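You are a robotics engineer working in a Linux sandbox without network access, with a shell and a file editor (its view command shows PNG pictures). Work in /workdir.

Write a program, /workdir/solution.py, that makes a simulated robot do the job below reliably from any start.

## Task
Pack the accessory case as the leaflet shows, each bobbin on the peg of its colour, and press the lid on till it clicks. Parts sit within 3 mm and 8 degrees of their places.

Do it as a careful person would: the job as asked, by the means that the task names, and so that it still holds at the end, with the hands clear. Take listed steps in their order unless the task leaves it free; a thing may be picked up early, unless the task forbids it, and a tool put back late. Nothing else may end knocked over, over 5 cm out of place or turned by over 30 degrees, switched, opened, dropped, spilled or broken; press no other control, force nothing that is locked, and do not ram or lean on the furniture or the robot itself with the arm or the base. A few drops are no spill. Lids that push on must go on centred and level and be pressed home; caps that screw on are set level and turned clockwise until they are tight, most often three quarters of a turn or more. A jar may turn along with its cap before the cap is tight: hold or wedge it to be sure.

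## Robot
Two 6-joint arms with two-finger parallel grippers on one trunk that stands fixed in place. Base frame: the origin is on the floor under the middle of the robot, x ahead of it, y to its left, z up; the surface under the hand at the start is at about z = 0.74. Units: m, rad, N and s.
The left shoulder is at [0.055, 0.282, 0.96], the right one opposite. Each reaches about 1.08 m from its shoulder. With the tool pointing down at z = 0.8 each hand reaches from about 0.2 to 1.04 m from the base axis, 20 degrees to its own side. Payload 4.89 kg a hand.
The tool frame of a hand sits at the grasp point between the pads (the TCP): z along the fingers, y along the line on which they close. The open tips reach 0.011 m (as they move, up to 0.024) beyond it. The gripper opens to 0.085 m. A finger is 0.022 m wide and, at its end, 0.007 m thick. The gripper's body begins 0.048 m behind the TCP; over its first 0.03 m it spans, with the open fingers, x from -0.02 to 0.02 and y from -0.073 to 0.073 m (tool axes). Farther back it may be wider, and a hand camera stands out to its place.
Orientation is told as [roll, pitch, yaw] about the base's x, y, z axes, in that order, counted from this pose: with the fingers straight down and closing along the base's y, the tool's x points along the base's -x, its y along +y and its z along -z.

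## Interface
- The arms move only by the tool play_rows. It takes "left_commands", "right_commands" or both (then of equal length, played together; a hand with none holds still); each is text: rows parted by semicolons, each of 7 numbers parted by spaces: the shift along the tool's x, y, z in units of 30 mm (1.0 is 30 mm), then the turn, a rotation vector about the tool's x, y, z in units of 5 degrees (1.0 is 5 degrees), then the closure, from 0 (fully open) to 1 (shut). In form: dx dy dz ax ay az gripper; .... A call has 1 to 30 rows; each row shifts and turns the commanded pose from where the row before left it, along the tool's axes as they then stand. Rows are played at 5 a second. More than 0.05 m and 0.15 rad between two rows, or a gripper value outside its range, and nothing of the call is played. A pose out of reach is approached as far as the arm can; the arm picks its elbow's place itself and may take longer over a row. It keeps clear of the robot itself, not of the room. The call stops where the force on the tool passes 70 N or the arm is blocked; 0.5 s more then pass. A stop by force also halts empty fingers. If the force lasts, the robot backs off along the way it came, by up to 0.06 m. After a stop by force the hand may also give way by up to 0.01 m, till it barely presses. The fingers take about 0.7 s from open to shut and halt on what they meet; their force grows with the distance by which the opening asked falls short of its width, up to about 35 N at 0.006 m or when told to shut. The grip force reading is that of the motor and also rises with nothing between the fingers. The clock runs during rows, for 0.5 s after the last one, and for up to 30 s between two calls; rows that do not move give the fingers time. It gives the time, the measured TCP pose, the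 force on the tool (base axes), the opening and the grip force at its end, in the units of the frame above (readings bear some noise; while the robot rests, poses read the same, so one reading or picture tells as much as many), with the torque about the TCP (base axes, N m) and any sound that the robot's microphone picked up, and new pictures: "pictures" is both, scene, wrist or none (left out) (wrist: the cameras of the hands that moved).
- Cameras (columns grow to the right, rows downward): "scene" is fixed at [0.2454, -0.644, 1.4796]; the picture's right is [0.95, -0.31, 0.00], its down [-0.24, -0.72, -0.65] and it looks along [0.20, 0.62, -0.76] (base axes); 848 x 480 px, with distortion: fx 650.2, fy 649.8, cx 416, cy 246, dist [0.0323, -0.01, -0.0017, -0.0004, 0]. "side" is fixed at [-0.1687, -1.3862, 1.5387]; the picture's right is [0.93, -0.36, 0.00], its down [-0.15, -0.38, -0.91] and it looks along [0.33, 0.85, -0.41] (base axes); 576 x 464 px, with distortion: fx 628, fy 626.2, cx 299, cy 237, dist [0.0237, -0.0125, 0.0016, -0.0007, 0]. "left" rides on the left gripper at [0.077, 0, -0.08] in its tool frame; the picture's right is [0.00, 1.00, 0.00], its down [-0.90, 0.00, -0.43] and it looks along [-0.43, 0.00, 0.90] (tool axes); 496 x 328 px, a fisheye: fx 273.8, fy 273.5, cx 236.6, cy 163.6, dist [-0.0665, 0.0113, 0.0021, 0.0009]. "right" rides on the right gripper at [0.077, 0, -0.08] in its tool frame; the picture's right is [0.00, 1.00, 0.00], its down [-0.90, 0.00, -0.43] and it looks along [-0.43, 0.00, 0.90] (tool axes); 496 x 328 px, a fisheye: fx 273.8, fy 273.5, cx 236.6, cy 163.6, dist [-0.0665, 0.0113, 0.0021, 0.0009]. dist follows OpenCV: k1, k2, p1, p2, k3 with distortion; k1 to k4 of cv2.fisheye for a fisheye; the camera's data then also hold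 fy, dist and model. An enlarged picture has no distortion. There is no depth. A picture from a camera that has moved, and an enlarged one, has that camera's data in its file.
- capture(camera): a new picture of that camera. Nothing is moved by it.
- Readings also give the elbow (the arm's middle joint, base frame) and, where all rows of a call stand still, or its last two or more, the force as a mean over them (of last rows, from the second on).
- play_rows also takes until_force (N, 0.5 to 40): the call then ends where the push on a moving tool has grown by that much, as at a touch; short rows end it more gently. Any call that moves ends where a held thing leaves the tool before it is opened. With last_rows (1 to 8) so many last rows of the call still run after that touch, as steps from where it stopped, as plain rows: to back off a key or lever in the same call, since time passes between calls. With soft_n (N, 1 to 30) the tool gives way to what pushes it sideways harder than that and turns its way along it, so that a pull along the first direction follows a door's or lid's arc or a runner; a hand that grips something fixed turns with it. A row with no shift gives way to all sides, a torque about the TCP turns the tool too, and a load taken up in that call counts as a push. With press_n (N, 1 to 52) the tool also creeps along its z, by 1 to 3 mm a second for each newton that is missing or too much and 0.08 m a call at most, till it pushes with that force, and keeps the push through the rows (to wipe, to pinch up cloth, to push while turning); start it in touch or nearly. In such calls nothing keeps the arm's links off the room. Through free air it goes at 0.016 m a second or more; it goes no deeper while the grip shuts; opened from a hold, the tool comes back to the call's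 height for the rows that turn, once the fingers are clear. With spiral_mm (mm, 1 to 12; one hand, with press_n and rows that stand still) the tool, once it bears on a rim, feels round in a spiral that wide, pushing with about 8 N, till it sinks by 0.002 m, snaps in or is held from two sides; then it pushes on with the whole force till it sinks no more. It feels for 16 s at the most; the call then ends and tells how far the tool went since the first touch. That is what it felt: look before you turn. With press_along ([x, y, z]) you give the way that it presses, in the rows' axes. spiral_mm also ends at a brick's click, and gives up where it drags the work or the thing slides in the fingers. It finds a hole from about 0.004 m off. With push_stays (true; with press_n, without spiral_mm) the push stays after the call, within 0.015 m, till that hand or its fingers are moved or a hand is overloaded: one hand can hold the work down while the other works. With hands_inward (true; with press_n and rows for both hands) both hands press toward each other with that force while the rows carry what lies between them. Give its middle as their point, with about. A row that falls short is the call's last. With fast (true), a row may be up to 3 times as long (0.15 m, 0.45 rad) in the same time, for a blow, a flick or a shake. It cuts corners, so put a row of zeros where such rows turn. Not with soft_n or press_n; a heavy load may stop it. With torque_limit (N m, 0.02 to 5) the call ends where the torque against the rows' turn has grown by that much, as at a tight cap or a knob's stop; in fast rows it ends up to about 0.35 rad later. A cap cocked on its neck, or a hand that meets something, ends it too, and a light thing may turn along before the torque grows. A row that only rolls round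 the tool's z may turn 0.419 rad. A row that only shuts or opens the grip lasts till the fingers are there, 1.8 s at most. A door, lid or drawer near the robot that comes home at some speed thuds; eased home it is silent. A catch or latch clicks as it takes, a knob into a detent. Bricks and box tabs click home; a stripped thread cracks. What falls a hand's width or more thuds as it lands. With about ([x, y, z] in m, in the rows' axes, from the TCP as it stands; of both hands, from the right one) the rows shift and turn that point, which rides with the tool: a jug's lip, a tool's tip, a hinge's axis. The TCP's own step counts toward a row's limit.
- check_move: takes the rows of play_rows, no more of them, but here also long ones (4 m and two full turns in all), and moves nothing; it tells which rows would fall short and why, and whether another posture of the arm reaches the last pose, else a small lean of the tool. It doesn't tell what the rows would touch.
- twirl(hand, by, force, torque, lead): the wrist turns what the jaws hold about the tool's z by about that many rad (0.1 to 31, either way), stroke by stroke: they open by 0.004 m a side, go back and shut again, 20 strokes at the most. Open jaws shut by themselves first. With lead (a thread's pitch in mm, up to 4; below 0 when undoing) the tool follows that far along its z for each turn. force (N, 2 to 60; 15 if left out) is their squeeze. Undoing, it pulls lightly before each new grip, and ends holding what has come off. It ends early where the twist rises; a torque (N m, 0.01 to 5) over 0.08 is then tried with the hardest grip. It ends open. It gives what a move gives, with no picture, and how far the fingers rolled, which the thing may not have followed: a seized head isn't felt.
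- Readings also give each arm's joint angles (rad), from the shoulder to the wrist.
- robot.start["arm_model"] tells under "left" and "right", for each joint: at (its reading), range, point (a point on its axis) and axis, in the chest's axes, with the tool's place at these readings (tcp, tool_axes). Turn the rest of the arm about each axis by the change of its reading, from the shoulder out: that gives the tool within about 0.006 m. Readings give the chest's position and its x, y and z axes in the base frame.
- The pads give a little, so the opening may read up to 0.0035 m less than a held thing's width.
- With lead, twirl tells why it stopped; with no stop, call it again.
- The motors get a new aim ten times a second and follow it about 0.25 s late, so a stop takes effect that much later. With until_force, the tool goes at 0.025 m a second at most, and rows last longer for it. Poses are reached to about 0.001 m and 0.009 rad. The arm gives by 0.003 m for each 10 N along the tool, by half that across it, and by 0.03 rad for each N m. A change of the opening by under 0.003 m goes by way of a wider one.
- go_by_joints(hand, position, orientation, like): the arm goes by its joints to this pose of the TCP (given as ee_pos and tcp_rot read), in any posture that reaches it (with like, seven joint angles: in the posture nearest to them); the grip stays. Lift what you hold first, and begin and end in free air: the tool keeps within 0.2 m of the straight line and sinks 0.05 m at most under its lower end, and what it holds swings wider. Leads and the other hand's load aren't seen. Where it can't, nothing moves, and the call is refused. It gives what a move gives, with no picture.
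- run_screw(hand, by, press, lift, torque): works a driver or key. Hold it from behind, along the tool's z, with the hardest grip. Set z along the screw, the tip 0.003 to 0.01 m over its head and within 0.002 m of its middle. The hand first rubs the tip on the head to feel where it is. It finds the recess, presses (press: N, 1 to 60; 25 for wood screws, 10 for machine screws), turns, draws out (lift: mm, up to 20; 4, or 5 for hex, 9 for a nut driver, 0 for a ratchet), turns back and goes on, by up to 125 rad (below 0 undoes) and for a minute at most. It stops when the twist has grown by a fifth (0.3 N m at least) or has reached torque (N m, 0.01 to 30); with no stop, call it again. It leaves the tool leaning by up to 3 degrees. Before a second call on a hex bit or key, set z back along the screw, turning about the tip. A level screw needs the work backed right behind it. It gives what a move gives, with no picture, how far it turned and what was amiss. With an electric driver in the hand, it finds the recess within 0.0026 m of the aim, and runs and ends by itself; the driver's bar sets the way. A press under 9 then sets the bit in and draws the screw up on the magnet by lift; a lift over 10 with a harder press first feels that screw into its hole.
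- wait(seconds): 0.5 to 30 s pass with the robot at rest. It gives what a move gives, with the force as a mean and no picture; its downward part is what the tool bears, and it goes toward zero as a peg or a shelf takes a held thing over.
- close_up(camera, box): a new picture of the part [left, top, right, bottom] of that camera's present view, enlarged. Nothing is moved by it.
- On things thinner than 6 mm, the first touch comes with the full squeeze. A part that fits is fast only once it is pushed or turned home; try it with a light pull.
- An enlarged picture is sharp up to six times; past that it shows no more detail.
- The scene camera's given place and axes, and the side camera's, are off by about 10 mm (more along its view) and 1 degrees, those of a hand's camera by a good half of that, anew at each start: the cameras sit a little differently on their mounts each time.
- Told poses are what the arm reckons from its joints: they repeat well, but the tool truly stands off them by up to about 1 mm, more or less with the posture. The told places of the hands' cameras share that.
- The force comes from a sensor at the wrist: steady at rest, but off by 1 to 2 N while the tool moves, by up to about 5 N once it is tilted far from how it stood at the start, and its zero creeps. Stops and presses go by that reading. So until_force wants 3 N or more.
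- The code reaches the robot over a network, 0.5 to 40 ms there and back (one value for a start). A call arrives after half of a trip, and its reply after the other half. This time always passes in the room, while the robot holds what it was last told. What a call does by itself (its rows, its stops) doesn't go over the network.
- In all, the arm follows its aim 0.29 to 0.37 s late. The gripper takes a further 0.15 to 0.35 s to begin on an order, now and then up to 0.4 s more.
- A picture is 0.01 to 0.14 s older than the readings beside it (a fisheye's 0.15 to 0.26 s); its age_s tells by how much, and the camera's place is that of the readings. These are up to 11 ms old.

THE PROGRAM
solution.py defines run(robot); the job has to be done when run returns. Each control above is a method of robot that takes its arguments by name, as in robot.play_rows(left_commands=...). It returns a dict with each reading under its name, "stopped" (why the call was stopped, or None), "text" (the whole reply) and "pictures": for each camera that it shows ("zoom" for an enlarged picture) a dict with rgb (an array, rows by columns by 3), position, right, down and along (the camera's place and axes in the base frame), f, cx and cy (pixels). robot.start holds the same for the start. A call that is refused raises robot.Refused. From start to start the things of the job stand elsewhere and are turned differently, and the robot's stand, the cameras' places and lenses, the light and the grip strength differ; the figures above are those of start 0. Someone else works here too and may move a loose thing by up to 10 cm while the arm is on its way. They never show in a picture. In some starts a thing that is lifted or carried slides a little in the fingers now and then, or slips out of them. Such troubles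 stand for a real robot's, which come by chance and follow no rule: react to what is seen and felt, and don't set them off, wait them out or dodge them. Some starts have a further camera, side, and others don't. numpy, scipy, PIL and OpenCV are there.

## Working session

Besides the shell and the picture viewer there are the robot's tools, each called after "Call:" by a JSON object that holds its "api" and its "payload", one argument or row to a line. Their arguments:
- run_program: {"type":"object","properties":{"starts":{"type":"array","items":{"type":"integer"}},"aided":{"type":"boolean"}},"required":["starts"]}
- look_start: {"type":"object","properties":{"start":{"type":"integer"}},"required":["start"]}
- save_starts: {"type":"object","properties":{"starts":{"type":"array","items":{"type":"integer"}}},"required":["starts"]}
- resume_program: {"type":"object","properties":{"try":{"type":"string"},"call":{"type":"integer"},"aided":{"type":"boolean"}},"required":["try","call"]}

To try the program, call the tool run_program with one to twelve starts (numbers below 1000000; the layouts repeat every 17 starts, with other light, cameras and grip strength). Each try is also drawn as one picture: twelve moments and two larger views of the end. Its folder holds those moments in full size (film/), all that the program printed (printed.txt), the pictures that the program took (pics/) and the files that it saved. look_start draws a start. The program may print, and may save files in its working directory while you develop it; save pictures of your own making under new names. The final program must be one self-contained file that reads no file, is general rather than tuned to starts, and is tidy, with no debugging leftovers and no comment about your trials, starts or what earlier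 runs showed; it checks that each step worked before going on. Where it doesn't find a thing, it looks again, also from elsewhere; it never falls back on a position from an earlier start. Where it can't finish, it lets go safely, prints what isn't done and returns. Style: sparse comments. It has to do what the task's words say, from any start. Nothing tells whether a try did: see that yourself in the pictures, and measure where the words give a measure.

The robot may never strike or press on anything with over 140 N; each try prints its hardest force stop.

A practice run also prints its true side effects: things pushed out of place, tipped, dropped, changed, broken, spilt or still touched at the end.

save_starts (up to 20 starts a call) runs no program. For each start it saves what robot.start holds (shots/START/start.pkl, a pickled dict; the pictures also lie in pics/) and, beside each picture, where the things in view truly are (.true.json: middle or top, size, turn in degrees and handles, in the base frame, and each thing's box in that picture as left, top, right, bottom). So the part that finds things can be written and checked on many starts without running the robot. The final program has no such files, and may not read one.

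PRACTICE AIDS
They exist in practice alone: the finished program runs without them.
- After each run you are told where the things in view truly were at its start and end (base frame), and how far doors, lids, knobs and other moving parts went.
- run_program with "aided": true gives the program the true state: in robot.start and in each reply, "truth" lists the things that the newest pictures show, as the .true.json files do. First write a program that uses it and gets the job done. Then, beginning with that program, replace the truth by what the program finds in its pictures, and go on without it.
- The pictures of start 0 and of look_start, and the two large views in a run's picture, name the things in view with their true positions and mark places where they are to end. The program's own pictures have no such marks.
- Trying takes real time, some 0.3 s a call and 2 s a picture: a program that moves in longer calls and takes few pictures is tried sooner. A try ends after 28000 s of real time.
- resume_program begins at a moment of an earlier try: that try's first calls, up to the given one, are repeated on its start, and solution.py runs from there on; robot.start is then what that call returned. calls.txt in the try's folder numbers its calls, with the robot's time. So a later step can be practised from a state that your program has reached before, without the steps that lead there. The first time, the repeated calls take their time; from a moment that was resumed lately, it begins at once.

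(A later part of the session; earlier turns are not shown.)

```bash
cd /workdir && wc -l src/*.py dev/*.py && cat src/a_geometry.py src/b_vision.py
```

```text
   169 src/a_geometry.py
   234 src/b_vision.py
   235 src/c_things.py
   302 src/d_room.py
   272 src/e_arm.py
    97 src/f_plan.py
   329 src/g_job.py
    70 dev/ba.py
    38 dev/cal.py
    34 dev/casefit.py
    28 dev/common.py
    11 dev/cradle.py
    42 dev/dims.py
    14 dev/fitparts.py
    18 dev/grip.py
    49 dev/lib0.py
    21 dev/lidfit.py
    19 dev/load.py
   132 dev/log.py
    33 dev/m1.py
    57 dev/m2.py
    24 dev/models0.py
    17 dev/rect.py
    17 dev/survey_only.py
     7 dev/t.py
    14 dev/t_cal.py
    13 dev/t_cal2.py
    29 dev/t_col.py
    18 dev/t_lead.py
    20 dev/t_one.py
    32 dev/t_plan.py
    40 dev/t_sight.py
     9 dev/t_tiles.py
    22 dev/t_white.py
    24 dev/t_why.py
    16 dev/viz.py
    24 dev/x_band.py
  2530 total
"""Packs the sewing accessory case in the leaflet's order and presses its lid on.

Every thing has a small model of convex solids that is fitted to enlarged pictures from the
hand cameras. Poses are 4 x 4 matrices in the frame of the case as first seen, whose z = 0 is the
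top of its insert. Models and finger openings are written in mm, all else is in m.
"""
import contextlib
import itertools
from collections import namedtuple
from functools import cache, cached_property

import cv2
import numpy as np
from scipy.optimize import least_squares
from scipy.spatial import ConvexHull
from scipy.spatial.transform import Rotation

MM = 0.001
DEG = np.pi / 180
X, Y, Z = np.eye(3)
norm, inv = np.linalg.norm, np.linalg.inv


class Setback(Exception):
    """A step did not work and may be tried again."""


# ---------------------------------------------------------------- poses and shapes

def pose(at=(0, 0, 0), turn=(0, 0, 0)):
    T = np.eye(4)
    T[:3, :3] = turn if np.ndim(turn) == 2 else Rotation.from_rotvec(turn).as_matrix()
    T[:3, 3] = at
    return T


def spin(axis, by):
    return pose(turn=axis * by)


def carry(T, points):
    return points @ T[:3, :3].T + T[:3, 3]


def rotvec(R):
    return Rotation.from_matrix(R[:3, :3]).as_rotvec()


def unit(v):
    return v / np.maximum(norm(v, axis=-1, keepdims=True), 1e-12)


def difference(A, B):
    """Shift and turn that take pose B to pose A."""
    return np.r_[A[:3, 3] - B[:3, 3], rotvec(A[:3, :3] @ B[:3, :3].T)]


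def is_near(A, B, shift, turn):
    step = difference(A, B)
    return norm(step[:3]) < shift and norm(step[3:]) < turn


def nudged(T, step):
    return pose(T[:3, 3] + step[:3], Rotation.from_rotvec(step[3:]).as_matrix() @ T[:3, :3])


def swing(a, b):
    """The smallest turn from direction a to direction b."""
    axis = np.cross(a, b)
    square = np.cross(a, X if abs(a[0]) < 0.9 else Y)
    return spin(unit(axis if norm(axis) > 1e-9 else square), np.arctan2(norm(axis), a @ b))


def angle(a, b):
    return np.arccos(np.clip(a @ b, -1, 1))


def raised(T, height):
    return pose(Z * height) @ T


def flattened(T):
    return pose((*T[:2, 3], 0), Z * np.arctan2(T[1, 0], T[0, 0]))


def thinned(points, cell):
    return points[np.unique(np.floor(points / cell), axis=0, return_index=True)[1]]


def ring(radius, z, x=0, y=0, n=32):
    a = np.arange(n) * 2 * np.pi / n
    return np.c_[x + radius * np.cos(a), y + radius * np.sin(a), np.full(n, z)]


def lathe(*profile, x=0, y=0, n=32):
    return np.vstack([ring(r, z, x, y, n) for r, z in profile])


def block(xs, ys, zs, rounding=0):
    corners = np.array(list(itertools.product(xs, ys, zs)), float)
    if not rounding:
        return corners
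    outward = np.sign(corners - corners.mean(0)) * rounding
    ways = unit(np.array([way for way in itertools.product((0, 1, 2), repeat=3) if 2 in way], float))
    return np.vstack([corners + outward * (way - 1) for way in ways])


def pocket(x, *widths, z=-1.2):
    """Outline along y, from (y, half width) in rising y; counter-clockwise like a ring."""
    return np.array([(x + w, y, z) for y, w in widths] + [(x - w, y, z) for y, w in widths[::-1]])


class Shape:
    """Convex solids (corners, colour) and flat marks (outline, dark inside or not), in mm."""

    def __init__(self, *solids, marks=(), step=1.5):
        self.solids, self.planes, edges, spots = solids, [], [], []
        self.colours = [colour for _, colour in solids]
        rng = np.random.default_rng(0)
        for index, (corners, _) in enumerate(solids):
            hull = ConvexHull(corners)
            normals = hull.equations[:, :3]
            self.planes.append(np.unique(hull.equations.round(6), axis=0) * [1, 1, 1, MM])
            for i, (face, others) in enumerate(zip(hull.simplices, hull.neighbors)):
                for k, j in enumerate(others):
                    if j > i and normals[i] @ normals[j] < 0.9999:
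                        edges += self.sample(*corners[np.delete(face, k)], normals[i], normals[j],
                                             index, 0, step)
                a, b, c = corners[face]
                count = int(norm(np.cross(b - a, c - a)) / 2 / (1.6 * step) ** 2 + rng.random())
                spots += [[*p * MM, *normals[i], index]
                          for p in rng.dirichlet([1.5] * 3, count) @ corners[face]]
        for outline, dark_inside in marks:
            for a, b in zip(outline, np.roll(outline, -1, 0)):
                edges += self.sample(a, b, Z, Z, -1, 1 if dark_inside else -1, step)
        self.edges, self.spots = np.array(edges), np.array(spots).reshape(-1, 7)
        self.corners = np.vstack([s[0] for s in solids] + [m[0] for m in marks]) * MM
        self.middle = (self.corners.min(0) + self.corners.max(0)) / 2
        self.radius = norm(self.corners - self.middle, axis=1).max()
        self.skin = np.vstack([self.edges[:, :3], self.spots[:, :3]])

    @cached_property
    def centroid(self):
        solids = [corners * MM for corners, _ in self.solids]
        return np.average([s.mean(0) for s in solids], 0, [ConvexHull(s).volume for s in solids])

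    @staticmethod
    def sample(a, b, n1, n2, solid, sense, step):
        count = max(1, round(norm(b - a) / step))
        return [[*(a + (b - a) * (i + 0.5) / count) * MM, *unit(b - a), *n1, *n2, solid, sense]
                for i in range(count)]

    def hides(self, points, eye):
        hidden = np.zeros(len(points), bool)
        near = norm(np.cross(unit(points - eye), self.middle - eye), axis=1) < self.radius
        for planes in self.planes if near.any() else ():
            here = points[near] @ planes[:, :3].T + planes[:, 3]
            there = planes[:, :3] @ eye + planes[:, 3]
            cut = here / (here - there + 1e-15)
            enter = np.where(here > 0, np.where(there > 0, 2, cut), 0).max(1)
            leave = np.where((here <= 0) & (there > 0), cut, 1).min(1)
            hidden[near] |= enter < leave
        return hidden

    def distance(self, points):
        """A lower bound of each point's distance from the solids, below 0 inside."""
        return np.min([(points @ p[:, :3].T + p[:, 3]).max(1) for p in self.planes], axis=0)


# ---------------------------------------------------------------- pictures and model fitting

# Hue from, hue to, least saturation, after white balance.
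HUES = {'red': (345, 373, 0.22), 'orange': (14, 28, 0.36), 'wood': (27, 39, 0.2),
        'yellow': (38.5, 66, 0.28), 'green': (105, 158, 0.25), 'teal': (163, 200, 0.2),
        'blue': (205, 240, 0.22), 'purple': (248, 325, 0.18)}


def ramp(value, low, high):
    return np.clip((value - low) / (high - low), 0, 1)


class View:
    """An enlarged picture with the place of its camera."""

    def __init__(self, picture, camera, balance, blockers=()):
        self.picture, self.rgb, self.camera, self.blockers = picture, picture['rgb'], camera, blockers
        self.f, self.centre = picture['f'], np.array([picture['cx'], picture['cy']])
        self.size = np.array(self.rgb.shape[1::-1])
        self.eye, self.balance, self.masks = camera[:3, 3], balance, {}

    @cached_property
    def smooth(self):
        return cv2.GaussianBlur((self.rgb * self.balance / 255).astype('f4'), (0, 0), 0.8)

    @cached_property
    def hsv(self):
        return cv2.cvtColor(self.smooth, cv2.COLOR_RGB2HSV)

    @cached_property
    def tones(self):
        """Brightness and two colour differences, damped in bright areas."""
        mix = np.array([[0.4, 0.4, 0.4], [0.9, -0.9, 0], [0.45, 0.45, -0.9]], 'f4')
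        return np.log(self.smooth + 0.25) @ mix.T

    def moved(self, change):
        """The same picture as if taken from elsewhere."""
        return View(self.picture, change @ self.camera, self.balance,
                    [(shape, change @ place) for shape, place in self.blockers])

    def mask(self, colour):
        """How well each pixel fits the colour, from 0 to 1."""
        if colour not in self.masks:
            hue, saturation, value = np.moveaxis(self.hsv, 2, 0)
            if colour in HUES:
                low, high, least = HUES[colour]
                off = np.abs((hue - (low + high) / 2 + 180) % 360 - 180) - (high - low) / 2
                fit = (ramp(off, 2, -2) * ramp(saturation, least - 0.07, least + 0.07)
                       * ramp(value, 0.06, 0.12))
            elif colour == 'white':
                fit = ramp(saturation, 0.3, 0.2) * ramp(value, 0.15, 0.3)
            else:
                fit = ramp(value / np.percentile(value, 70), 0.8, 0.55)
            self.masks[colour] = fit.astype('f4')
        return self.masks[colour]

    def project(self, points):
        local = (points - self.eye) @ self.camera[:3, :3]
        return self.centre + self.f * local[..., :2] / np.maximum(local[..., 2:], 1e-4)

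    def on_level(self, pixels, z):
        rays = np.insert((pixels - self.centre) / self.f, 2, 1, axis=-1) @ self.camera[:3, :3].T
        return self.eye + rays * (z - self.eye[2]) / np.minimum(rays[..., 2:], -1e-3)

    def pixel_size(self, point):
        return max((point - self.eye) @ self.camera[:3, 2], 0.01) / self.f

    def within(self, points, margin=3):
        pixels = self.project(points)
        return ((pixels > margin) & (pixels < self.size - 1 - margin)).all(-1)

    def shows(self, points, others=()):
        seen = self.within(points)
        for other, place in [*self.blockers, *others]:
            if seen.any():
                back = inv(place)
                seen[seen] = ~other.hides(carry(back, points[seen]), carry(back, self.eye))
        return seen

    def sees(self, shape, T, points, others):
        """Which of the shape's own points are in plain view."""
        return self.shows(carry(T, points), others) & ~shape.hides(points, carry(inv(T), self.eye))

    @cached_property
    def plan(self):
        """A grid on the level of the board, 2 mm a cell: its points, pixels and what is in view."""
        x, y = (np.indices((261, 261)) - 130) * 2 * MM
        points = self.on_level(self.size / 2, BOARD * MM) + np.dstack([x, y, 0 * x])
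        beyond = (points + 0.1 * (points - self.eye)).reshape(-1, 3)
        return points, self.project(points), self.shows(beyond).reshape(x.shape)

    def patch(self, point, half):
        """The picture turned to face a point, where a pixel is then 1 mm wide."""
        ray, size = point - self.eye, 2 * half + 1
        camera = pose(self.eye, (swing(self.camera[:3, 2], unit(ray)) @ self.camera)[:3, :3])
        steps = ((np.arange(3 * size) - 1) / 3 - half) * MM
        grid = np.dstack([*np.meshgrid(steps, steps), np.full((3 * size, 3 * size), norm(ray))])
        rgb = cv2.resize(read(self.rgb, self.project(carry(camera, grid))), (size, size),
                         interpolation=cv2.INTER_AREA)
        return View(dict(rgb=rgb, f=norm(ray) / MM, cx=half, cy=half), camera, self.balance)


def read(image, pixels):
    pixels = pixels.astype('f4')
    return cv2.remap(image, pixels[..., 0], pixels[..., 1], cv2.INTER_LINEAR,
                     borderMode=cv2.BORDER_REPLICATE)


def visible_edges(view, shape, T, others, most):
    """Outline, crease and mark samples in view, and which of them are outline."""
    edges = shape.edges
    toward = unit(carry(inv(T), view.eye) - edges[:, :3])
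    facing1, facing2 = (toward * edges[:, 6:9]).sum(1), (toward * edges[:, 9:12]).sum(1)
    outline = facing1 * facing2 < 0
    sharp = ((edges[:, 6:9] * edges[:, 9:12]).sum(1) < 0.8) | (edges[:, 13] != 0)
    chosen = np.flatnonzero(outline | (sharp & (np.minimum(facing1, facing2) > 0.1)))
    chosen = chosen[view.within(carry(T, edges[chosen, :3]))]
    chosen = chosen[np.linspace(0, len(chosen) - 1, min(len(chosen), most)).astype(int)]
    edges, outline = edges[chosen], outline[chosen]
    lifted = edges[:, :3] + 0.03 * MM * unit(edges[:, 6:9] + edges[:, 9:12])
    seen = view.sees(shape, T, lifted, others)
    return edges[seen], outline[seen]


def visible_spots(view, shape, T, others, most):
    toward = unit(carry(inv(T), view.eye) - shape.spots[:, :3])
    spots = shape.spots[(toward * shape.spots[:, 3:6]).sum(1) > 0.3]
    spots = spots[::max(1, len(spots) // most)]
    return spots[view.sees(shape, T, spots[:, :3] + 0.03 * MM * spots[:, 3:6], others)]


def match_edges(view, shape, T, edges, outline, reach):
    """Seeks each edge sample across its line: offsets (m), strengths and 3D search directions."""
    points = carry(T, edges[:, :3])
    tangent = edges[:, 3:6] @ T[:3, :3].T
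    outward = np.where(edges[:, 13:] != 0, np.cross(edges[:, 3:6], Z) * edges[:, 13:],
                       edges[:, 6:9] + edges[:, 9:12]) @ T[:3, :3].T
    across = unit(np.cross(tangent, points - view.eye))
    across *= np.where((across * outward).sum(1) < 0, -1, 1)[:, None]
    pixels = view.project(points)
    along = unit(view.project(points + 0.1 * MM * tangent) - pixels)
    normal = along[:, ::-1] * [1, -1]
    rate = ((view.project(points + 0.1 * MM * across) - pixels) * normal).sum(1) / (0.1 * MM)
    normal *= np.sign(rate)[:, None]
    span = max(reach / view.pixel_size(points.mean(0)), 2.5)
    stride = max(1, span / 20)
    steps = np.arange(-int(span / stride) - 2, int(span / stride) + 3) * stride
    line = pixels[:, None] + steps[:, None] * normal[:, None]
    rise = sum(read(view.tones, line + k * along[:, None]) for k in (-1.5, 0, 1.5)) / 3
    rise = rise[:, 2:] - rise[:, :-2]
    sideways = read(view.tones, line + along[:, None]) - read(view.tones, line - along[:, None])
    strength = np.maximum(norm(rise, axis=2) - 0.7 * norm(sideways[:, 1:-1], axis=2), 0)
    strength[(edges[:, 13:] != 0) & (rise[..., 0] < 0)] = 0
    merit = np.sqrt(strength) * np.exp(-0.5 * (steps[1:-1] / span) ** 2)
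    for index, colour in enumerate(shape.colours):
        rows = outline & (edges[:, 12] == index)
        if colour and rows.any():
            mask, gap = view.mask(colour), (1.5 + stride) * normal[rows, None]
            inside, outside = (read(mask, line[rows, 1:-1] + k * gap) for k in (-1, 1))
            merit[rows] *= 0.3 + inside * (1 - 0.7 * outside)
    peak = (strength[:, 1:-1] >= strength[:, 2:]) & (strength[:, 1:-1] >= strength[:, :-2])
    best = (merit[:, 1:-1] * peak).argmax(1)
    rows = np.arange(len(best))
    a, b, c = (strength[rows, best + k] for k in range(3))
    offset = steps[best + 2] + stride * np.clip(0.5 * (a - c) / np.minimum(a - 2 * b + c, -1e-6), -1, 1)
    return offset / np.abs(rate), b * peak[rows, best], across, points


def belief(T, shift, turn):
    """A prior for Fit: a pose, and how far it may be off along and about each axis."""
    return T, np.diag(np.r_[np.broadcast_to(shift, 3), np.broadcast_to(turn, 3)] ** -2.0)


class Fit:
    """A shape's pose, refined on the edges in the views. Each view may be off by a little."""

    def __init__(self, views, shape, T, reaches, others=(), prior=None, most=200):
        self.views, self.shape, self.others, self.T = views, shape, others, T
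        self.shifts = np.zeros((len(views), 3))
        self.information = np.zeros((6, 6))
        for reach in reaches:
            self.improve(reach * MM, prior, most)

    def as_seen(self):
        return [(view, pose(shift) @ self.T) for view, shift in zip(self.views, self.shifts)]

    def improve(self, reach, prior, most):
        size, found = 6 + self.shifts.size, []
        for i, (view, T) in enumerate(self.as_seen()):
            edges, outline = visible_edges(view, self.shape, T, self.others, most)
            if len(edges) >= 4:
                offset, strength, across, points = match_edges(view, self.shape, T, edges, outline, reach)
                J = np.zeros((len(edges), size))
                J[:, :6] = np.c_[across, np.cross(points - T[:3, 3], across)]
                J[:, 6 + 3 * i:9 + 3 * i] = across
                scale = max(0.15 * reach, 0.6 * view.pixel_size(points.mean(0)))
                found.append((J, offset, ramp(strength, 0.015, 0.08), np.full(len(edges), scale)))
        if not found:
            return
        J, offset, weight, scale = map(np.concatenate, zip(*found))
        play = 0.5 * MM if len(self.views) > 1 else 0.001 * MM
        hold = np.diag([0.01 ** -2] * 3 + [0.3 ** -2] * 3 + [play ** -2] * self.shifts.size)
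        pull = np.r_[np.zeros(6), -self.shifts.ravel() / play ** 2]
        if prior is not None:
            hold[:6, :6] += prior[1]
            pull[:6] = prior[1] @ difference(prior[0], self.T)
        step = np.zeros(size)
        for widen in (4, 2, 1, 1):
            trust = weight / (1 + ((offset - J @ step) / (widen * scale)) ** 2) / (3 * scale) ** 2
            information = (J.T * trust) @ J
            step = np.linalg.solve(information + hold, (J.T * trust) @ offset + pull)
        self.T, self.information = nudged(self.T, step[:6]), information[:6, :6]
        self.shifts += step[6:].reshape(-1, 3)

    @cached_property
    def score(self):
        """From 0 to 1: how well the views bear out the shape's edges and colours."""
        shape, hits, shades = self.shape, [], {}
        for view, T in self.as_seen():
            edges, outline = visible_edges(view, shape, T, self.others, 300)
            if len(edges) < 12:
                continue
            near = max(0.3 * MM, 0.9 * view.pixel_size(carry(T, shape.middle)))
            offset, strength, _, _ = match_edges(view, shape, T, edges, outline, 2 * near)
            hits.append(ramp(strength, 0.015, 0.05) * ramp(np.abs(offset), 1.6 * near, 0.6 * near))
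            spots = visible_spots(view, shape, T, self.others, 200)
            for index, colour in enumerate(shape.colours):
                pixels = view.project(carry(T, spots[spots[:, 6] == index, :3]))
                if colour and len(pixels):
                    shades.setdefault(colour, []).extend(read(view.mask(colour), pixels[None])[0])
        means = [np.mean(values) for values in shades.values() if len(values) > 5]
        return float(np.concatenate(hits).mean() * np.sqrt(min(means, default=1))) if hits else 0.0
```

```bash
cd /workdir && cat src/c_things.py
```

```text
# ---------------------------------------------------------------- the things of the job

TABLE, BOARD = -28, -15
RING_X, RING_YS = -6, (12, 48, 84)
POST_X, POST_YS = -130, (-20, 40, 100)
POCKETS = [ring(22.7, -1.2, 44, 72, n=24),
           pocket(44, (-94.7, 3), (-71.2, 10.6), (-21.4, 10.6)),
           pocket(-6, (-87.7, 8.6), (-28.4, 8.6)),
           pocket(-48, (-9.7, 10.6), (57.6, 10.6)),
           pocket(-48, (-100.7, 4.7), (-74, 6.7), (-23.4, 6.7))]
CASE = Shape(marks=[*((outline, True) for outline in POCKETS),
                    *((ring(r, 0, RING_X, y), r > 10) for y in RING_YS for r in (9, 13.95))],
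             step=2.5)
TRAY = Shape((block((-75, 75), (-110, 110), (BOARD, -6)), None),
             (block((-71.8, 71.8), (-106.8, 106.8), (-6, 0)), None), step=20)
INSERT = Shape(TRAY.solids[1], step=20)
PEGS = Shape(*((lathe((2.75, 0), (2.75, 9), x=RING_X, y=y, n=8), None) for y in RING_YS),
             (lathe((2.75, 0), (2.75, 12), x=44, y=16, n=8), None),
             (lathe((7.2, 0), (6.2, 10), (4.5, 12.8), x=-48, y=84, n=12), None), step=20)
BENCH = Shape((block((-195, 105), (-310, 310), (TABLE, BOARD)), None),
              *((lathe((7, BOARD), (7, -7), x=POST_X, y=y, n=12), None) for y in POST_YS),
              *((block((46, 74), (y - 5, y + 5), (BOARD, -11)), None) for y in (232, 268)), step=50)
FITTINGS = Shape(*((lathe((2.5, -7), (2.5, 0), x=POST_X, y=y, n=8), None) for y in POST_YS),
                 *((block((x - 2.5, x + 2.5), (y - 5, y + 5), (BOARD, -7)), None)
                   for x in (48.8, 71.2) for y in (232, 268)), step=20)
PAGE = np.array([(0, 210, 0), (0, -210, 0), (145, -210, 265), (145, 210, 265)], float)
LEAFLET = Shape((np.vstack([PAGE, PAGE[:2] + 190 * X]), None), step=8)
STAND = Shape((block((-100, 205), (-550, 550), (700, 805)), None), step=200)

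HERE = np.eye(4)
PAD_PLACES = list(itertools.product((0, -6, 6), (3, 4.5, 6, 9)))


def fingertip(width):
    """How far the tips reach beyond the TCP, in mm."""
    return np.sqrt(57.15 ** 2 - (width / 2 - 5.7) ** 2) - 32.85


@cache
def pads(width, step=1.5):
    tip, arc = fingertip(width), np.linspace(0, 90, 4) * DEG
    profile = [*zip(7 + 4 * np.cos(arc), tip - 4 + 4 * np.sin(arc)), (11, tip - 37.5)]
    pad = np.array([(s * x, width / 2 + y, z) for x, z in profile for y in (0, 6.5) for s in (1, -1)])
    return Shape((pad, 'black'), (pad * [1, -1, 1], 'black'), step=step)


@cache
def fingers(width):
    y, tip = width / 2, fingertip(width)
    back = np.vstack([block((-7, 7), (y + 6, y + 10), (tip - 42, tip - 5)),
                      block((-7, 7), (y + 6, y + 14), (tip - 42, tip - 9))])
    return Shape(*pads(width).solids, (back, None), (back * [1, -1, 1], None), step=6)


@cache
def palm(width):
    y, tip = width / 2, fingertip(width)
    link = np.vstack([block((-18, 18), (y + 1, y + 29), (tip - 50, tip - 42)),
                      block((-20, 20), (y / 2, 73), (-95, -50))])
    return Shape((link, None), (link * [1, -1, 1], None),
                 (block((-20, 20), (-45, 45), (-95, -48)), None),
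                 (lathe((38, -150), (38, -85), n=10), None),
                 (block((-56, -32), (-17, 17), (-120, -78)), None), step=22)


CAMERA_BOX = Shape((block((55, 97), (-19, 19), (-120, -78)), None), step=14)


@cache
def hand_points(width, spare):
    """Points on the fingers, shut to the width and opened by spare, and on the rest of the hand."""
    wide = min(width + spare, 85)
    tips = [fingers(w) for w in {width, wide}]
    outline = np.vstack([*(shape.corners for shape in tips), *(thinned(shape.skin, 6 * MM) for shape in tips)])
    return outline, thinned(np.vstack([palm(wide).corners, palm(wide).skin, CAMERA_BOX.skin]), 12 * MM)


class Part:
    """A loose thing: its model, its seat in the case and the ways it can be held and can lie.

    holds are (point, closing axis, width in mm); rests are its own axes that can point up;
    entry is the height over the seat at which it first meets the case.
    """

    def __init__(self, name, shape, colour, seat, entry, holds, rests, flip=None, is_round=True,
                 body=None):
        self.name, self.shape, self.colour, self.seat = name, shape, colour, seat
        self.entry, self.holds, self.is_round = entry * MM, holds, is_round
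        self.body = body or shape
        self.flips = [HERE] if flip is None else [HERE, spin(flip, np.pi)]
        self.rests = [F[:3, :3] @ up for up in rests for F in self.flips]
        self.hull = thinned(self.body.skin, max(1.5 * MM, self.body.radius / 40))
        self.height = max(5 * MM, -self.body.corners[:, 2].min() * (body is not None))
        self.at, self.is_sharp = None, False

    def twins(self, T):
        """Poses that look the same as T."""
        if not self.is_round:
            return np.array([T @ F for F in self.flips])
        count = 24
        if abs(T[2, 2]) < 0.999:
            T = T @ spin(Z, np.arctan2(T[2, 1], T[2, 0]))
            count = 24 if abs(T[2, 2]) > 0.8 else 2
        return np.array([T @ F @ spin(Z, 2 * np.pi * k / count)
                         for F in self.flips for k in range(count)])

    def nearest(self, goal, T):
        """The twin of the goal that is the least turn away from T."""
        options = [goal @ F for F in self.flips]
        if self.is_round:
            options = [pose(G[:3, 3], (swing(T[:3, 2], G[:3, 2]) @ T)[:3, :3]) for G in options]
        return min(options, key=lambda G: norm(difference(G, T)[3:]))

    def apart(self, A, B):
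        """Shift and turn between two poses, whichever twins they are."""
        step = difference(self.nearest(A, B), B)
        return norm(step[:3]), norm(step[3:])

    def righting(self, T):
        """The turn that brings T to the nearest way of lying."""
        up = T[2, :3]
        rests = [np.r_[norm(r[:2]) * unit(up[:2] + 1e-9), r[2]] for r in self.rests]
        rest = max(rests if self.is_round else self.rests, key=lambda r: r @ up)
        return rotvec(swing(T[:3, :3] @ rest, Z))

    @cached_property
    def grasps(self):
        """Tool poses in the part's frame, their widths (mm) and how poor each hold is."""
        found = []
        for (point, closing, width), side, turn, (across, depth) in itertools.product(
                self.holds, (1, -1), np.arange(24) * 15 * DEG, PAD_PLACES):
            z = spin(closing, turn)[:3, :3] @ np.roll(closing, 1)
            R = np.c_[np.cross(side * closing, z), side * closing, z]
            tool = pose((np.array(point) - R @ (across, 0, fingertip(width) - depth)) * MM, R)
            points = carry(tool, np.vstack([fingers(width + 3).skin, palm(width + 3).skin]))
            points = points[norm(points - self.body.middle, axis=1) < self.body.radius + MM]
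            if self.body.distance(points).min(initial=1) > 0.6 * MM:
                found.append((tool, width, 1.5 / depth + 0.03 * abs(across) + 0.005 * width))
        return tuple(map(np.array, zip(*found)))

    @cached_property
    def templates(self):
        """For each way it may face a camera: the turn, and pixels with their cues and weights."""
        shape, found = self.shape, []
        blank = View(dict(rgb=np.zeros((201, 201, 3)), f=300, cx=100, cy=100), HERE, 1)
        count = int(2 * np.pi * shape.radius / (4.5 * MM))
        for polar in (np.arange(9) + 0.5) * 20 * DEG:
            around = 1 if self.is_round else round(16 * np.sin(polar))
            for k in range(around):
                toward = (spin(Z, 2 * np.pi * k / around) @ spin(Y, polar))[:3, 2]
                if (self.flips[-1][:3, :3] @ toward - toward) @ (0.01, 0.1, 1) > 1e-6:
                    continue
                T = pose(0.3 * Z) @ swing(toward, -Z)
                edges, _ = visible_edges(blank, shape, T, (), 80)
                spots = visible_spots(blank, shape, T, (), 40)
                cues = np.array([8 + CUES.index(shape.colours[int(i)]) for i in spots[:, 6]])
                spots, cues = spots[cues > 8], cues[cues > 8]
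                share = np.bincount(cues)[cues] ** -0.5
                weights = np.r_[np.full(len(edges), 0.6 / len(edges)), 0.4 * share / max(share.sum(), 1)]
                for turn in np.arange(count) * 2 * np.pi / count:
                    U = spin(Z, turn) @ T
                    pixels = blank.project(carry(U, np.vstack([edges[:, :3], spots[:, :3]]))) - 100
                    along = edges[:, 3:6] @ U[:2, :3].T
                    bins = np.round(np.arctan2(along[:, 1], along[:, 0]) * 8 / np.pi).astype(int) % 8
                    found.append((U[:3, :3], np.r_[bins, cues], *pixels.round().astype(int).T, weights))
        return found


CUES = [None, 'white', 'black', *HUES]


def at_mm(*place, turn=(0, 0, 0)):
    return pose(np.array(place) * MM, turn)


def bobbin(colour, y):
    shape = Shape((lathe((10.25, -5.8), (10.25, -4.75)), colour),
                  (lathe((9.65, -4.75), (9.65, 4.75)), colour),
                  (lathe((10.25, 4.75), (10.25, 5.8)), colour),
                  (lathe((3.58, 5.8), (3.58, 5.82), n=16), None),
                  (lathe((3.58, -5.8), (3.58, -5.82), n=16), None))
    return Part(f'{colour} bobbin', shape, colour, at_mm(RING_X, y, 5.85), 9,
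                [((0, 0, 0.5), Y, 20)], [Z, X], flip=X)


def packing_list(ring_ys):
    """The parts in the leaflet's order; ring_ys tells where the ring of each colour is."""
    dropper = Shape((lathe((10.03, -35.5), (10.03, -27.7)), 'yellow'),
                    (lathe((10.03, -27.7), (10.03, 0.4)), 'white'),
                    (lathe((10.03, 0.4), (10.03, 9.5), (6, 14.5)), 'yellow'),
                    (lathe((6, 14.5), (6, 20.3), (2, 35.5)), 'red'))
    stopper = Shape((lathe((15.2, -8.5), (16, -7.7), (16, -5.3), (15.2, -4.5)), 'white'),
                    (lathe((6.93, -4.5), (6.93, 7.7), (6.25, 8.5)), 'white'),
                    (lathe((3.05, 8.5), (3.05, 8.52), n=16), 'black'),
                    (lathe((3.05, -8.5), (3.05, -8.52), n=16), 'black'))
    tape = Shape((lathe((20.5, -8.5), (22, -7), (22, 7), (20.5, 8.5), n=40), 'purple'),
                 (lathe((17.05, 8.5), (17.05, 8.6)), 'white'), step=2)
    tube = Shape((lathe((7.2, -29), (8, -28.2), (8, 28.2), (7.2, 29)), 'green'))
    brush = Shape((block((-38, 11.8), (-6, 6), (-7.45, 7.45), 2.5), 'orange'),
                  (block((11.8, 20.7), (-4.4, 4.4), (-5, 5)), None),
                  (block((20.7, 38), (-3.6, 3.6), (-5, 5)), 'black'))
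    slide = Shape((block((-33.1, 33.1), (-10.05, 10.05), (-8.3, -0.85)), 'white'),
                  (block((-5.8, 5.8), (-9.3, 9.3), (-0.85, 8.3)), None),
                  (block((-22, 22), (-3.85, 3.85), (-0.85, -0.83)), None),
                  (block((-22, 22), (-3.85, 3.85), (-8.32, -8.3)), None))
    thimble = Shape((lathe((9.4, -9.75), (9.4, -7.85)), 'orange'),
                    (lathe((8.6, -7.85), (7.4, 7.05), (5, 9.75)), 'orange'))
    quarter = 90 * DEG
    return [
        Part('oil dropper', dropper, 'yellow', at_mm(44, -57.8, 4, turn=X * quarter), 6,
             [((0, 0, -12), Y, 20), ((0, 0, -3), Y, 20)], [Z, X]),
        Part('spool stopper', stopper, 'white', at_mm(44, 16, 8.5), 12,
             [((0, 0, 3), Y, 14), ((0, 0, -6.5), Y, 32)], [Z, -Z, unit(np.array([0.82, 0, -0.57]))]),
        Part('tape measure', tape, 'purple', at_mm(44, 72, 2.5), 6,
             [((0, 0, 3), Y, 44), ((0, 0, -3), Y, 44)], [Z, X, -Z]),
        *(bobbin(colour, ring_ys[colour]) for colour in ('yellow', 'blue', 'red')),
        Part('needle tube', tube, 'green', at_mm(-6, -58, 2, turn=X * quarter), 6,
             [((0, 0, 0), Y, 16)], [X, Z], flip=X),
        Part('cleaning brush', brush, 'orange', at_mm(-48, -62, 1.5, turn=-Z * quarter), 6,
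             [((-8, 0, 3.5), Y, 12), ((-8, 0, -3.5), Y, 12), ((-8, 0, 0), Z, 15), ((0, 0, 0), X, 76)],
             [Z, Y], flip=X, is_round=False),
        Part('buttonhole slide', slide, 'white', at_mm(-48, 24, 2.3, turn=Z * quarter), 6,
             [((0, 0, 4.5), Y, 19), ((0, 0, -4.5), X, 66), ((0, 0, 0), Z, 17)],
             [Z, Y, -Z], flip=Z, is_round=False),
        Part('copper thimble', thimble, 'orange', at_mm(-48, 84, 9.75), 13,
             [((0, 0, 0), Y, 17)], [Z, unit(np.array([1, 0, -0.12])), -Z])]


def case_lid():
    handle = (block((-27.9, 27.9), (-6.9, 6.9), (-7, 7), 2.9), 'teal')
    body = Shape(handle, (block((-110, 110), (-75, 75), (-42, -7)), None), step=4)
    return Part('case lid', Shape(handle), 'teal', at_mm(0, 0, 35.4, turn=Z * 90 * DEG), 6,
                [((0, 0, 0.5), Y, 14)], [Z], flip=Z, is_round=False, body=body)
```

```bash
cd /workdir && cat src/d_room.py
```

```text
# ---------------------------------------------------------------- what stands where

class Room:
    """Height maps, 1 mm a cell: of the bare ground, and of all that a hand must keep off."""

    CORNER, CELLS = np.array([-0.75, -0.85]), (1400, 1750)

    def __init__(self):
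        self.bare = np.full(self.CELLS, TABLE * MM, 'f4')
        self.draw(self.bare, BENCH, HERE)
        self.fixtures = self.bare.copy()
        self.draw(self.fixtures, FITTINGS, HERE)
        self.leaflet, self.things, self.widened = [], [], {}
        self.heights = np.full_like(self.bare, (TABLE + PAGE[:, 2].max()) * MM)
        self.move_case(HERE)

    def move_case(self, T):
        """Stands the case on the board at T, with all that is in it."""
        for thing in self.things:
            if thing.at is not None and self.is_over_case(thing.at):
                thing.at = flattened(T) @ inv(self.case) @ thing.at
        self.case, self.ground = flattened(T), self.bare.copy()
        self.draw(self.ground, TRAY, self.case)
        for outline in POCKETS:
            cells = np.stack(self.cells(carry(self.case, outline * MM))[::-1], 1).astype('i4')
            cv2.fillPoly(self.ground, [cells], -6 * MM)
            cv2.polylines(self.ground, [cells], True, -6 * MM, 2)

    def is_over_case(self, T):
        return (np.abs((inv(self.case) @ T)[:2, 3]) < TRAY.corners.max(0)[:2]).all()

    def cells(self, points):
        index = np.rint((points[..., :2] - self.CORNER) / MM).astype(int)
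        return tuple(np.clip(index[..., k], 0, self.CELLS[k] - 1) for k in (0, 1))

    def draw(self, heights, shape, T, grown=0.0):
        for (corners, _), planes in zip(shape.solids, shape.planes):
            (i0, i1), (j0, j1) = ((max(k.min() - 8, 0), k.max() + 8)
                                  for k in self.cells(carry(T, corners * MM)))
            window = heights[i0:i1, j0:j1]
            x, y = self.CORNER[:, None, None] + (np.indices(window.shape).T + (i0, j0)).T * MM
            top, bottom = np.full(window.shape, 9.0), np.full(window.shape, -9.0)
            for a, b, c, d in planes @ inv(T):
                z = (grown - a * x - b * y - d) / (c if abs(c) > 1e-6 else 1e-6)
                if c > -1e-6:
                    top = np.minimum(top, z)
                else:
                    bottom = np.maximum(bottom, z)
            np.maximum(window, np.where(bottom <= top, top, -9), out=window)

    def others(self, part):
        return [thing for thing in self.things if thing is not part and thing.at is not None]

    def refresh(self, without=None):
        self.heights, self.widened = self.fixtures.copy(), {}
        for shape in (TRAY, PEGS):
            self.draw(self.heights, shape, self.case)
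        for thing in self.others(without):
            self.draw(self.heights, thing.body, thing.at, 0 if thing.is_sharp else 3 * MM)

    def room_under(self, points, margin):
        """The least height of the points over all that is within margin (mm) of them."""
        if margin not in self.widened:
            self.widened[margin] = cv2.dilate(self.heights, np.ones((2 * margin + 1,) * 2, 'u1'))
        return (points[..., 2] - self.widened[margin][self.cells(points)]).min(-1)

    def gap(self, part, T):
        """How far the part would float over the ground."""
        points = carry(T, part.body.skin)
        return np.partition(points[:, 2] - self.ground[self.cells(points)], 3)[3]

    def rested(self, part, T):
        """The pose in which the part would come to rest from T, without sliding."""
        centre, R = part.body.centroid, T[:3, :3]
        points, at = part.hull - centre, carry(T, centre)
        for size in np.array([5, 5, 5, 2.5, 2.5, 1.2, 0.6, 0.3]) * DEG:
            turns = Rotation.from_rotvec(np.vstack([np.zeros(3), ring(size, 0, n=12)])).as_matrix() @ R
            placed = points @ turns.transpose(0, 2, 1) + at
            lifts = (self.ground[self.cells(placed)] - placed[..., 2]).max(1)
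            best = (lifts + 0.001 * size * (np.arange(13) > 0)).argmin()
            R, at = turns[best], at + Z * lifts[best]
        return pose(at - R @ centre, R)

    def blockers(self, without=None):
        return self.leaflet + [(thing.shape, thing.at) for thing in self.others(without)]

    def screens(self, part):
        """All that may hide the part."""
        return [*self.blockers(part), (INSERT, self.case), (FITTINGS, HERE)]

    def free_spots(self):
        """Open places on the board, the roomiest first."""
        free = np.abs(self.heights - BOARD * MM) < 0.1 * MM
        space = cv2.distanceTransform(free.astype('u1'), cv2.DIST_L2, 3)
        for _ in range(3):
            i, j = np.unravel_index(space.argmax(), space.shape)
            if space[i, j] > 25:
                yield self.CORNER + np.array([i, j]) * MM
            cv2.circle(space, (int(j), int(i)), 90, 0, -1)


def spread(tools, points):
    return points @ tools[:, :3, :3].transpose(0, 2, 1) + tools[:, None, :3, 3]


# ---------------------------------------------------------------- finding things

GOOD, FAIR, FAINT = 0.7, 0.45, 0.3


def find_case(view, others=()):
    """Finds the pattern of the case's pockets in the view and fits the case to it."""
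    cell, half = 3 * MM, 110
    middle = view.on_level(view.size / 2, 0)
    x, y = (np.indices((2 * half + 1,) * 2) - half) * cell
    picture = read(view.smooth.min(2), view.project(middle + np.dstack([x, y, 0 * x])))
    best = (0.0, None)
    for turn in np.arange(120) * 3 * DEG:
        pattern = np.full((91, 91), 0.6, 'f4')
        for outline, shade in [(TRAY.solids[0][0], 0.2), (TRAY.solids[1][0], 1),
                               *((outline, 0.2) for outline in POCKETS)]:
            corners = (carry(spin(Z, turn), outline * MM)[:, 1::-1] / cell + 45) * 16
            cv2.fillConvexPoly(pattern, cv2.convexHull(corners.astype('i4')), shade, shift=4)
        scores = cv2.matchTemplate(picture, cv2.blur(pattern, (2, 2), anchor=(0, 0)), cv2.TM_CCOEFF_NORMED)
        _, score, _, (j, i) = cv2.minMaxLoc(scores)
        if score > best[0]:
            best = score, pose(middle + (i + 45 - half, j + 45 - half, 0) * np.full(3, cell), Z * turn)
    return Fit([view], CASE, best[1], (6, 6, 4, 3, 2, 1, 1, 0.5), others, belief(best[1], 0.03, 0.1), 500)


def white_balance(view, case):
    """Gains that make the board round the case, and the insert, grey."""
    border = np.vstack([block(np.arange(-60, 61, 10), (-118, -105, 105, 118), (-5,)),
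                        block((-85, -68, 20, 68, 85), np.arange(-100, 101, 10), (-5,))])
    samples = read(view.rgb, view.project(carry(case, border * MM))[None])[0] + 1.0
    samples = samples[samples.max(1) <= max(245, np.median(samples.max(1)))]
    return 1 / np.median(samples / samples.mean(1, keepdims=True), axis=0)


def ring_colours(views):
    colours = ('yellow', 'blue', 'red')
    fits = {(colour, y): sum(read(view.mask(colour), view.project(ring(11.5, 0, RING_X, y) * MM)[None]).mean()
                             for view in views) for colour in colours for y in RING_YS}
    order = max(itertools.permutations(RING_YS), key=lambda ys: sum(map(fits.get, zip(colours, ys))))
    return dict(zip(colours, order))


def find_leaflet(views):
    """The leaflet's pose, from the step from white paper to what is around it; None if unseen."""
    up = unit(PAGE[3] - PAGE[0])
    sides = [(y * Y, -up) for y in np.linspace(-190, 190, 14)]
    sides += [(s * 210 * Y + h * up, s * Y) for s in (1, -1) for h in np.linspace(15, 150, 7)]
    inner, outer = (np.array([p + k * 9 * out for p, out in sides]) * MM for k in (-1, 1))
    places = block(np.arange(90, 400, 7), np.arange(-400, 400, 10), (TABLE,)) * MM
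    papers = [cv2.dilate(view.smooth.min(2), np.ones((3, 3), 'u1')) for view in views]
    best = (0.0, None)
    for turn in np.arange(-45, 46, 2.5) * DEG:
        score = 0
        for view, paper in zip(views, papers):
            a, b = (places[:, None] + carry(spin(Z, turn), points) for points in (inner, outer))
            step = read(paper, view.project(a)) / (read(paper, view.project(b)) + 0.01)
            score = score + (ramp(step, 1.1, 1.6) * view.within(b)).mean(1) / len(views)
        if score.max() > best[0]:
            best = score.max(), pose(places[score.argmax()], Z * turn)
    if best[0] < 0.4:
        return None
    return Fit(views, LEAFLET, best[1], (8, 5, 3), prior=belief(best[1], (0.01, 0.01, 1e-4), (1e-3, 1e-3, 0.03))).T


def likely_places(view, part, room):
    """Points where the view shows something of the part's colour, each with its plainness."""
    points, pixels, shown = view.plan
    cue = read(view.mask(part.colour), pixels)
    board = cv2.dilate(room.ground[room.cells(points)], np.ones((3, 3))) > (TABLE + 1) * MM
    if part.colour == 'white' and (board & shown).any():
        paleness = read(view.smooth.min(2), pixels) * 200 + 5
        usual = np.where(board & shown, paleness, np.median(paleness[board & shown]))
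        cue[board] *= ramp(paleness / cv2.medianBlur(usual.clip(0, 255).astype('u1'), 41), 1.05, 1.3)[board]
    corners = cv2.cornerMinEigenVal(read(view.tones.sum(2), pixels), 11)
    table = cv2.erode((((read(view.mask('wood'), pixels) > 0.9) | board) & shown).astype('u1'), np.ones((5, 5)))
    for outline in sorted(cv2.findContours(table, cv2.RETR_EXTERNAL, cv2.CHAIN_APPROX_SIMPLE)[0],
                          key=cv2.contourArea)[-1:]:
        cv2.fillConvexPoly(table, cv2.convexHull(outline), 1)
    cue = cv2.GaussianBlur(cue * shown * np.maximum(table, 0.1).astype('f4'), (0, 0), 0.17 * part.shape.radius / MM)
    cue *= 0.1 + ramp(np.sqrt(corners.clip(0)), 0.01, 0.04)
    peaks = (cue == cv2.dilate(cue, np.ones((7, 7)))) & (cue > 0.03)
    points, strengths = view.on_level(pixels[peaks], BOARD * MM + part.height), cue[peaks]
    for shape, place in [(INSERT, room.case), *((thing.body, thing.at) for thing in room.others(part))]:
        behind = carry(inv(place), points + 0.1 * (points - view.eye))
        strengths[shape.hides(behind, carry(inv(place), view.eye))] *= 0.25
    return list(zip(strengths, points))


def guesses(view, part, point, room, count):
    """The poses near a point whose templates suit the view best."""
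    reach = int(part.shape.radius / MM) + 3
    slack = reach * 2 // 3
    patch = view.patch(point, reach + slack)
    gx, gy = (cv2.Sobel(patch.tones, -1, *order, scale=0.25) for order in ((1, 0), (0, 1)))
    way = (gx + 1j * gy) ** 2
    strength = ramp(np.sqrt(np.abs(way).sum(2)), 0.02, 0.12)
    way = np.angle(way.sum(2)) / 2
    cues = [cv2.dilate((strength * np.sin(way - k * np.pi / 8) ** 6).astype('f4'), np.ones((2, 2), 'u1'))
            for k in range(8)]
    cues += [patch.mask(colour) if colour in part.shape.colours else cues[0] for colour in CUES]
    windows = np.lib.stride_tricks.sliding_window_view(np.array(cues), (2 * slack + 1,) * 2, (1, 2))
    ranked = []
    for R, channels, columns, rows, weights in part.templates:
        scores = np.tensordot(weights.astype('f4'), windows[channels, rows + reach, columns + reach], 1)
        ranked.append((scores.max(), patch.camera[:3, :3] @ R, np.unravel_index(scores.argmax(), scores.shape)))
    ranked.sort(key=lambda entry: -entry[0])
    ranked = [(score - 0.08 * norm(part.righting(pose(turn=R))), R, at) for score, R, at in ranked[:150]]
    chosen = []
    for _, R, (row, column) in sorted(ranked, key=lambda entry: -entry[0]):
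        T = pose(point, R)
        for _ in range(3):
            T[:3, 3] = patch.on_level(np.array([column, row]) + reach, T[2, 3] - room.gap(part, T))
        if all(np.greater(part.apart(T, other), (6 * MM, 28 * DEG)).any() for other in chosen):
            chosen.append(T)
        if len(chosen) == count:
            break
    return chosen


Sighting = namedtuple('Sighting', 'merit T')


def best_of(sightings):
    return max(sightings, key=lambda sighting: sighting.merit, default=Sighting(0.0, None))


def judge(fit, part, room):
    """The fit's score, less for a pose that is hidden, unsteady, upside down or inside another thing."""
    shown = max(view.shows(carry(fit.T, part.shape.skin[::9]), fit.others).mean() for view in fit.views)
    shift, turn = part.apart(room.rested(part, fit.T), fit.T)
    doubt = 0.15 * ramp(turn, 2 * DEG, 15 * DEG) + 0.15 * ramp(shift, MM, 8 * MM) + 0.4 * ramp(shift, 0.01, 0.04)
    doubt += 0.15 * (max((fit.T @ F)[2, 2] for F in part.flips) < -0.5)
    skin = carry(fit.T, part.shape.skin[::9])
    inside = max(((thing.shape.distance(carry(inv(thing.at), skin)) < 0).mean() for thing in room.others(part)),
                 default=0)
    return Sighting(fit.score * ramp(shown, 0.2, 0.7) * ramp(inside, 0.5, 0.1) * (1 - doubt), fit.T)


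def settle(views, part, T, room):
    """Fits the part near T, both freely and held to a rest on the ground."""
    others, eye = room.screens(part), views[0].eye
    T = Fit(views[:1], part.shape, T, (3, 2, 2), others, belief(T, (0.02, 0.02, 0.006), 0.3)).T
    free = Fit(views, part.shape, T, (3, 2, 1, 1, 0.5), others, belief(T, 0.02, 0.3))
    for reaches in ((2, 2), (1, 1, 0.5)):
        rest = room.rested(part, T)
        rest[:3, 3] = eye + (T[:3, 3] - eye) * (rest[2, 3] - eye[2]) / (T[2, 3] - eye[2])
        held = Fit(views, part.shape, rest, reaches, others, belief(rest, (0.02, 0.02, MM), (DEG, DEG, 0.3)))
        T = held.T
    return best_of(judge(fit, part, room) for fit in (held, free))


def sight(views, part, room, places=10):
    """The best sighting of the part in any of the views, first tried where it is thought to be."""
    leads = sorted((lead for view in views for lead in likely_places(view, part, room)), key=lambda lead: -lead[0])
    points, best, tried = [point for _, point in leads], best_of([]), []
    if part.at is not None:
        points, best = [part.at[:3, 3], *points], settle(views[::-1], part, part.at, room)
    for point in points:
        if all(norm(point - other) > part.shape.radius for other in tried):
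            tried.append(point)
            near = [view for view in views if view.shows(point[None] + 0.01 * Z)[0]]
            near.sort(key=lambda view: np.abs(view.project(point) / view.size - 0.5).max())
            for T in guesses(near[0], part, point, room, 7) if near else ():
                best = best_of([best, settle(near[:3], part, T, room)])
        if len(tried) >= places or best.merit > GOOD:
            break
    return best


def sight_held(view, part, held):
    """Fits a part between the pads, where it may have slid or swung. The view is in tool axes."""
    def fit(T, shift, turn, reaches):
        return Fit([view], part.shape, T, reaches, most=300,
                   prior=belief(T, (shift, 0.4 * MM, shift), (0.04, turn, 0.04)))

    firm = fit(held, 0.7 * MM, 0.04, (2, 1.5, 1, 1, 0.5, 0.5))
    loose = fit(held, 5 * MM, 0.3, (4, 3, 2, 1.5, 1, 1, 0.5, 0.5))
    if max(firm.score, loose.score) < GOOD:
        pinch = pose((0, 0, 0.018))
        starts = [pose((x * MM, 0, z * MM)) @ pinch @ spin(Y, turn * DEG) @ inv(pinch) @ held
                  for x, z, turn in itertools.product((-6, 0, 6), (-3, 3, 9), (-45, -20, 0, 20, 45))]
        loose = max(loose, *(fit(T, 5 * MM, 0.3, (4, 3, 2, 1, 1, 0.5)) for T in starts), key=lambda f: f.score)
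    shift, turn = part.apart(loose.T, firm.T)
    slid = (shift > 1.8 * MM or turn > 4 * DEG) and loose.score > firm.score + 0.03
    return loose if slid else firm


def sight_case(view, room, others):
    """The pose in which a close view shows the case, near where it last was; None if it is gone."""
    def fit(T, reaches, most):
        return Fit([view], CASE, T, reaches, others,
                   belief(flattened(T), (3 * MM, 3 * MM, 0.2 * MM), (0.001, 0.001, 0.02)), most)

    starts = [room.case, *(pose(step) @ room.case for step in ring(3.5 * MM, 0, n=6))]
    rough = max((fit(T, (2.5, 2, 1), 400) for T in starts), key=lambda f: f.score)
    fine = fit(rough.T, (1, 0.5, 0.5), 900)
    return fine.T if fine.score > 0.35 else None
```

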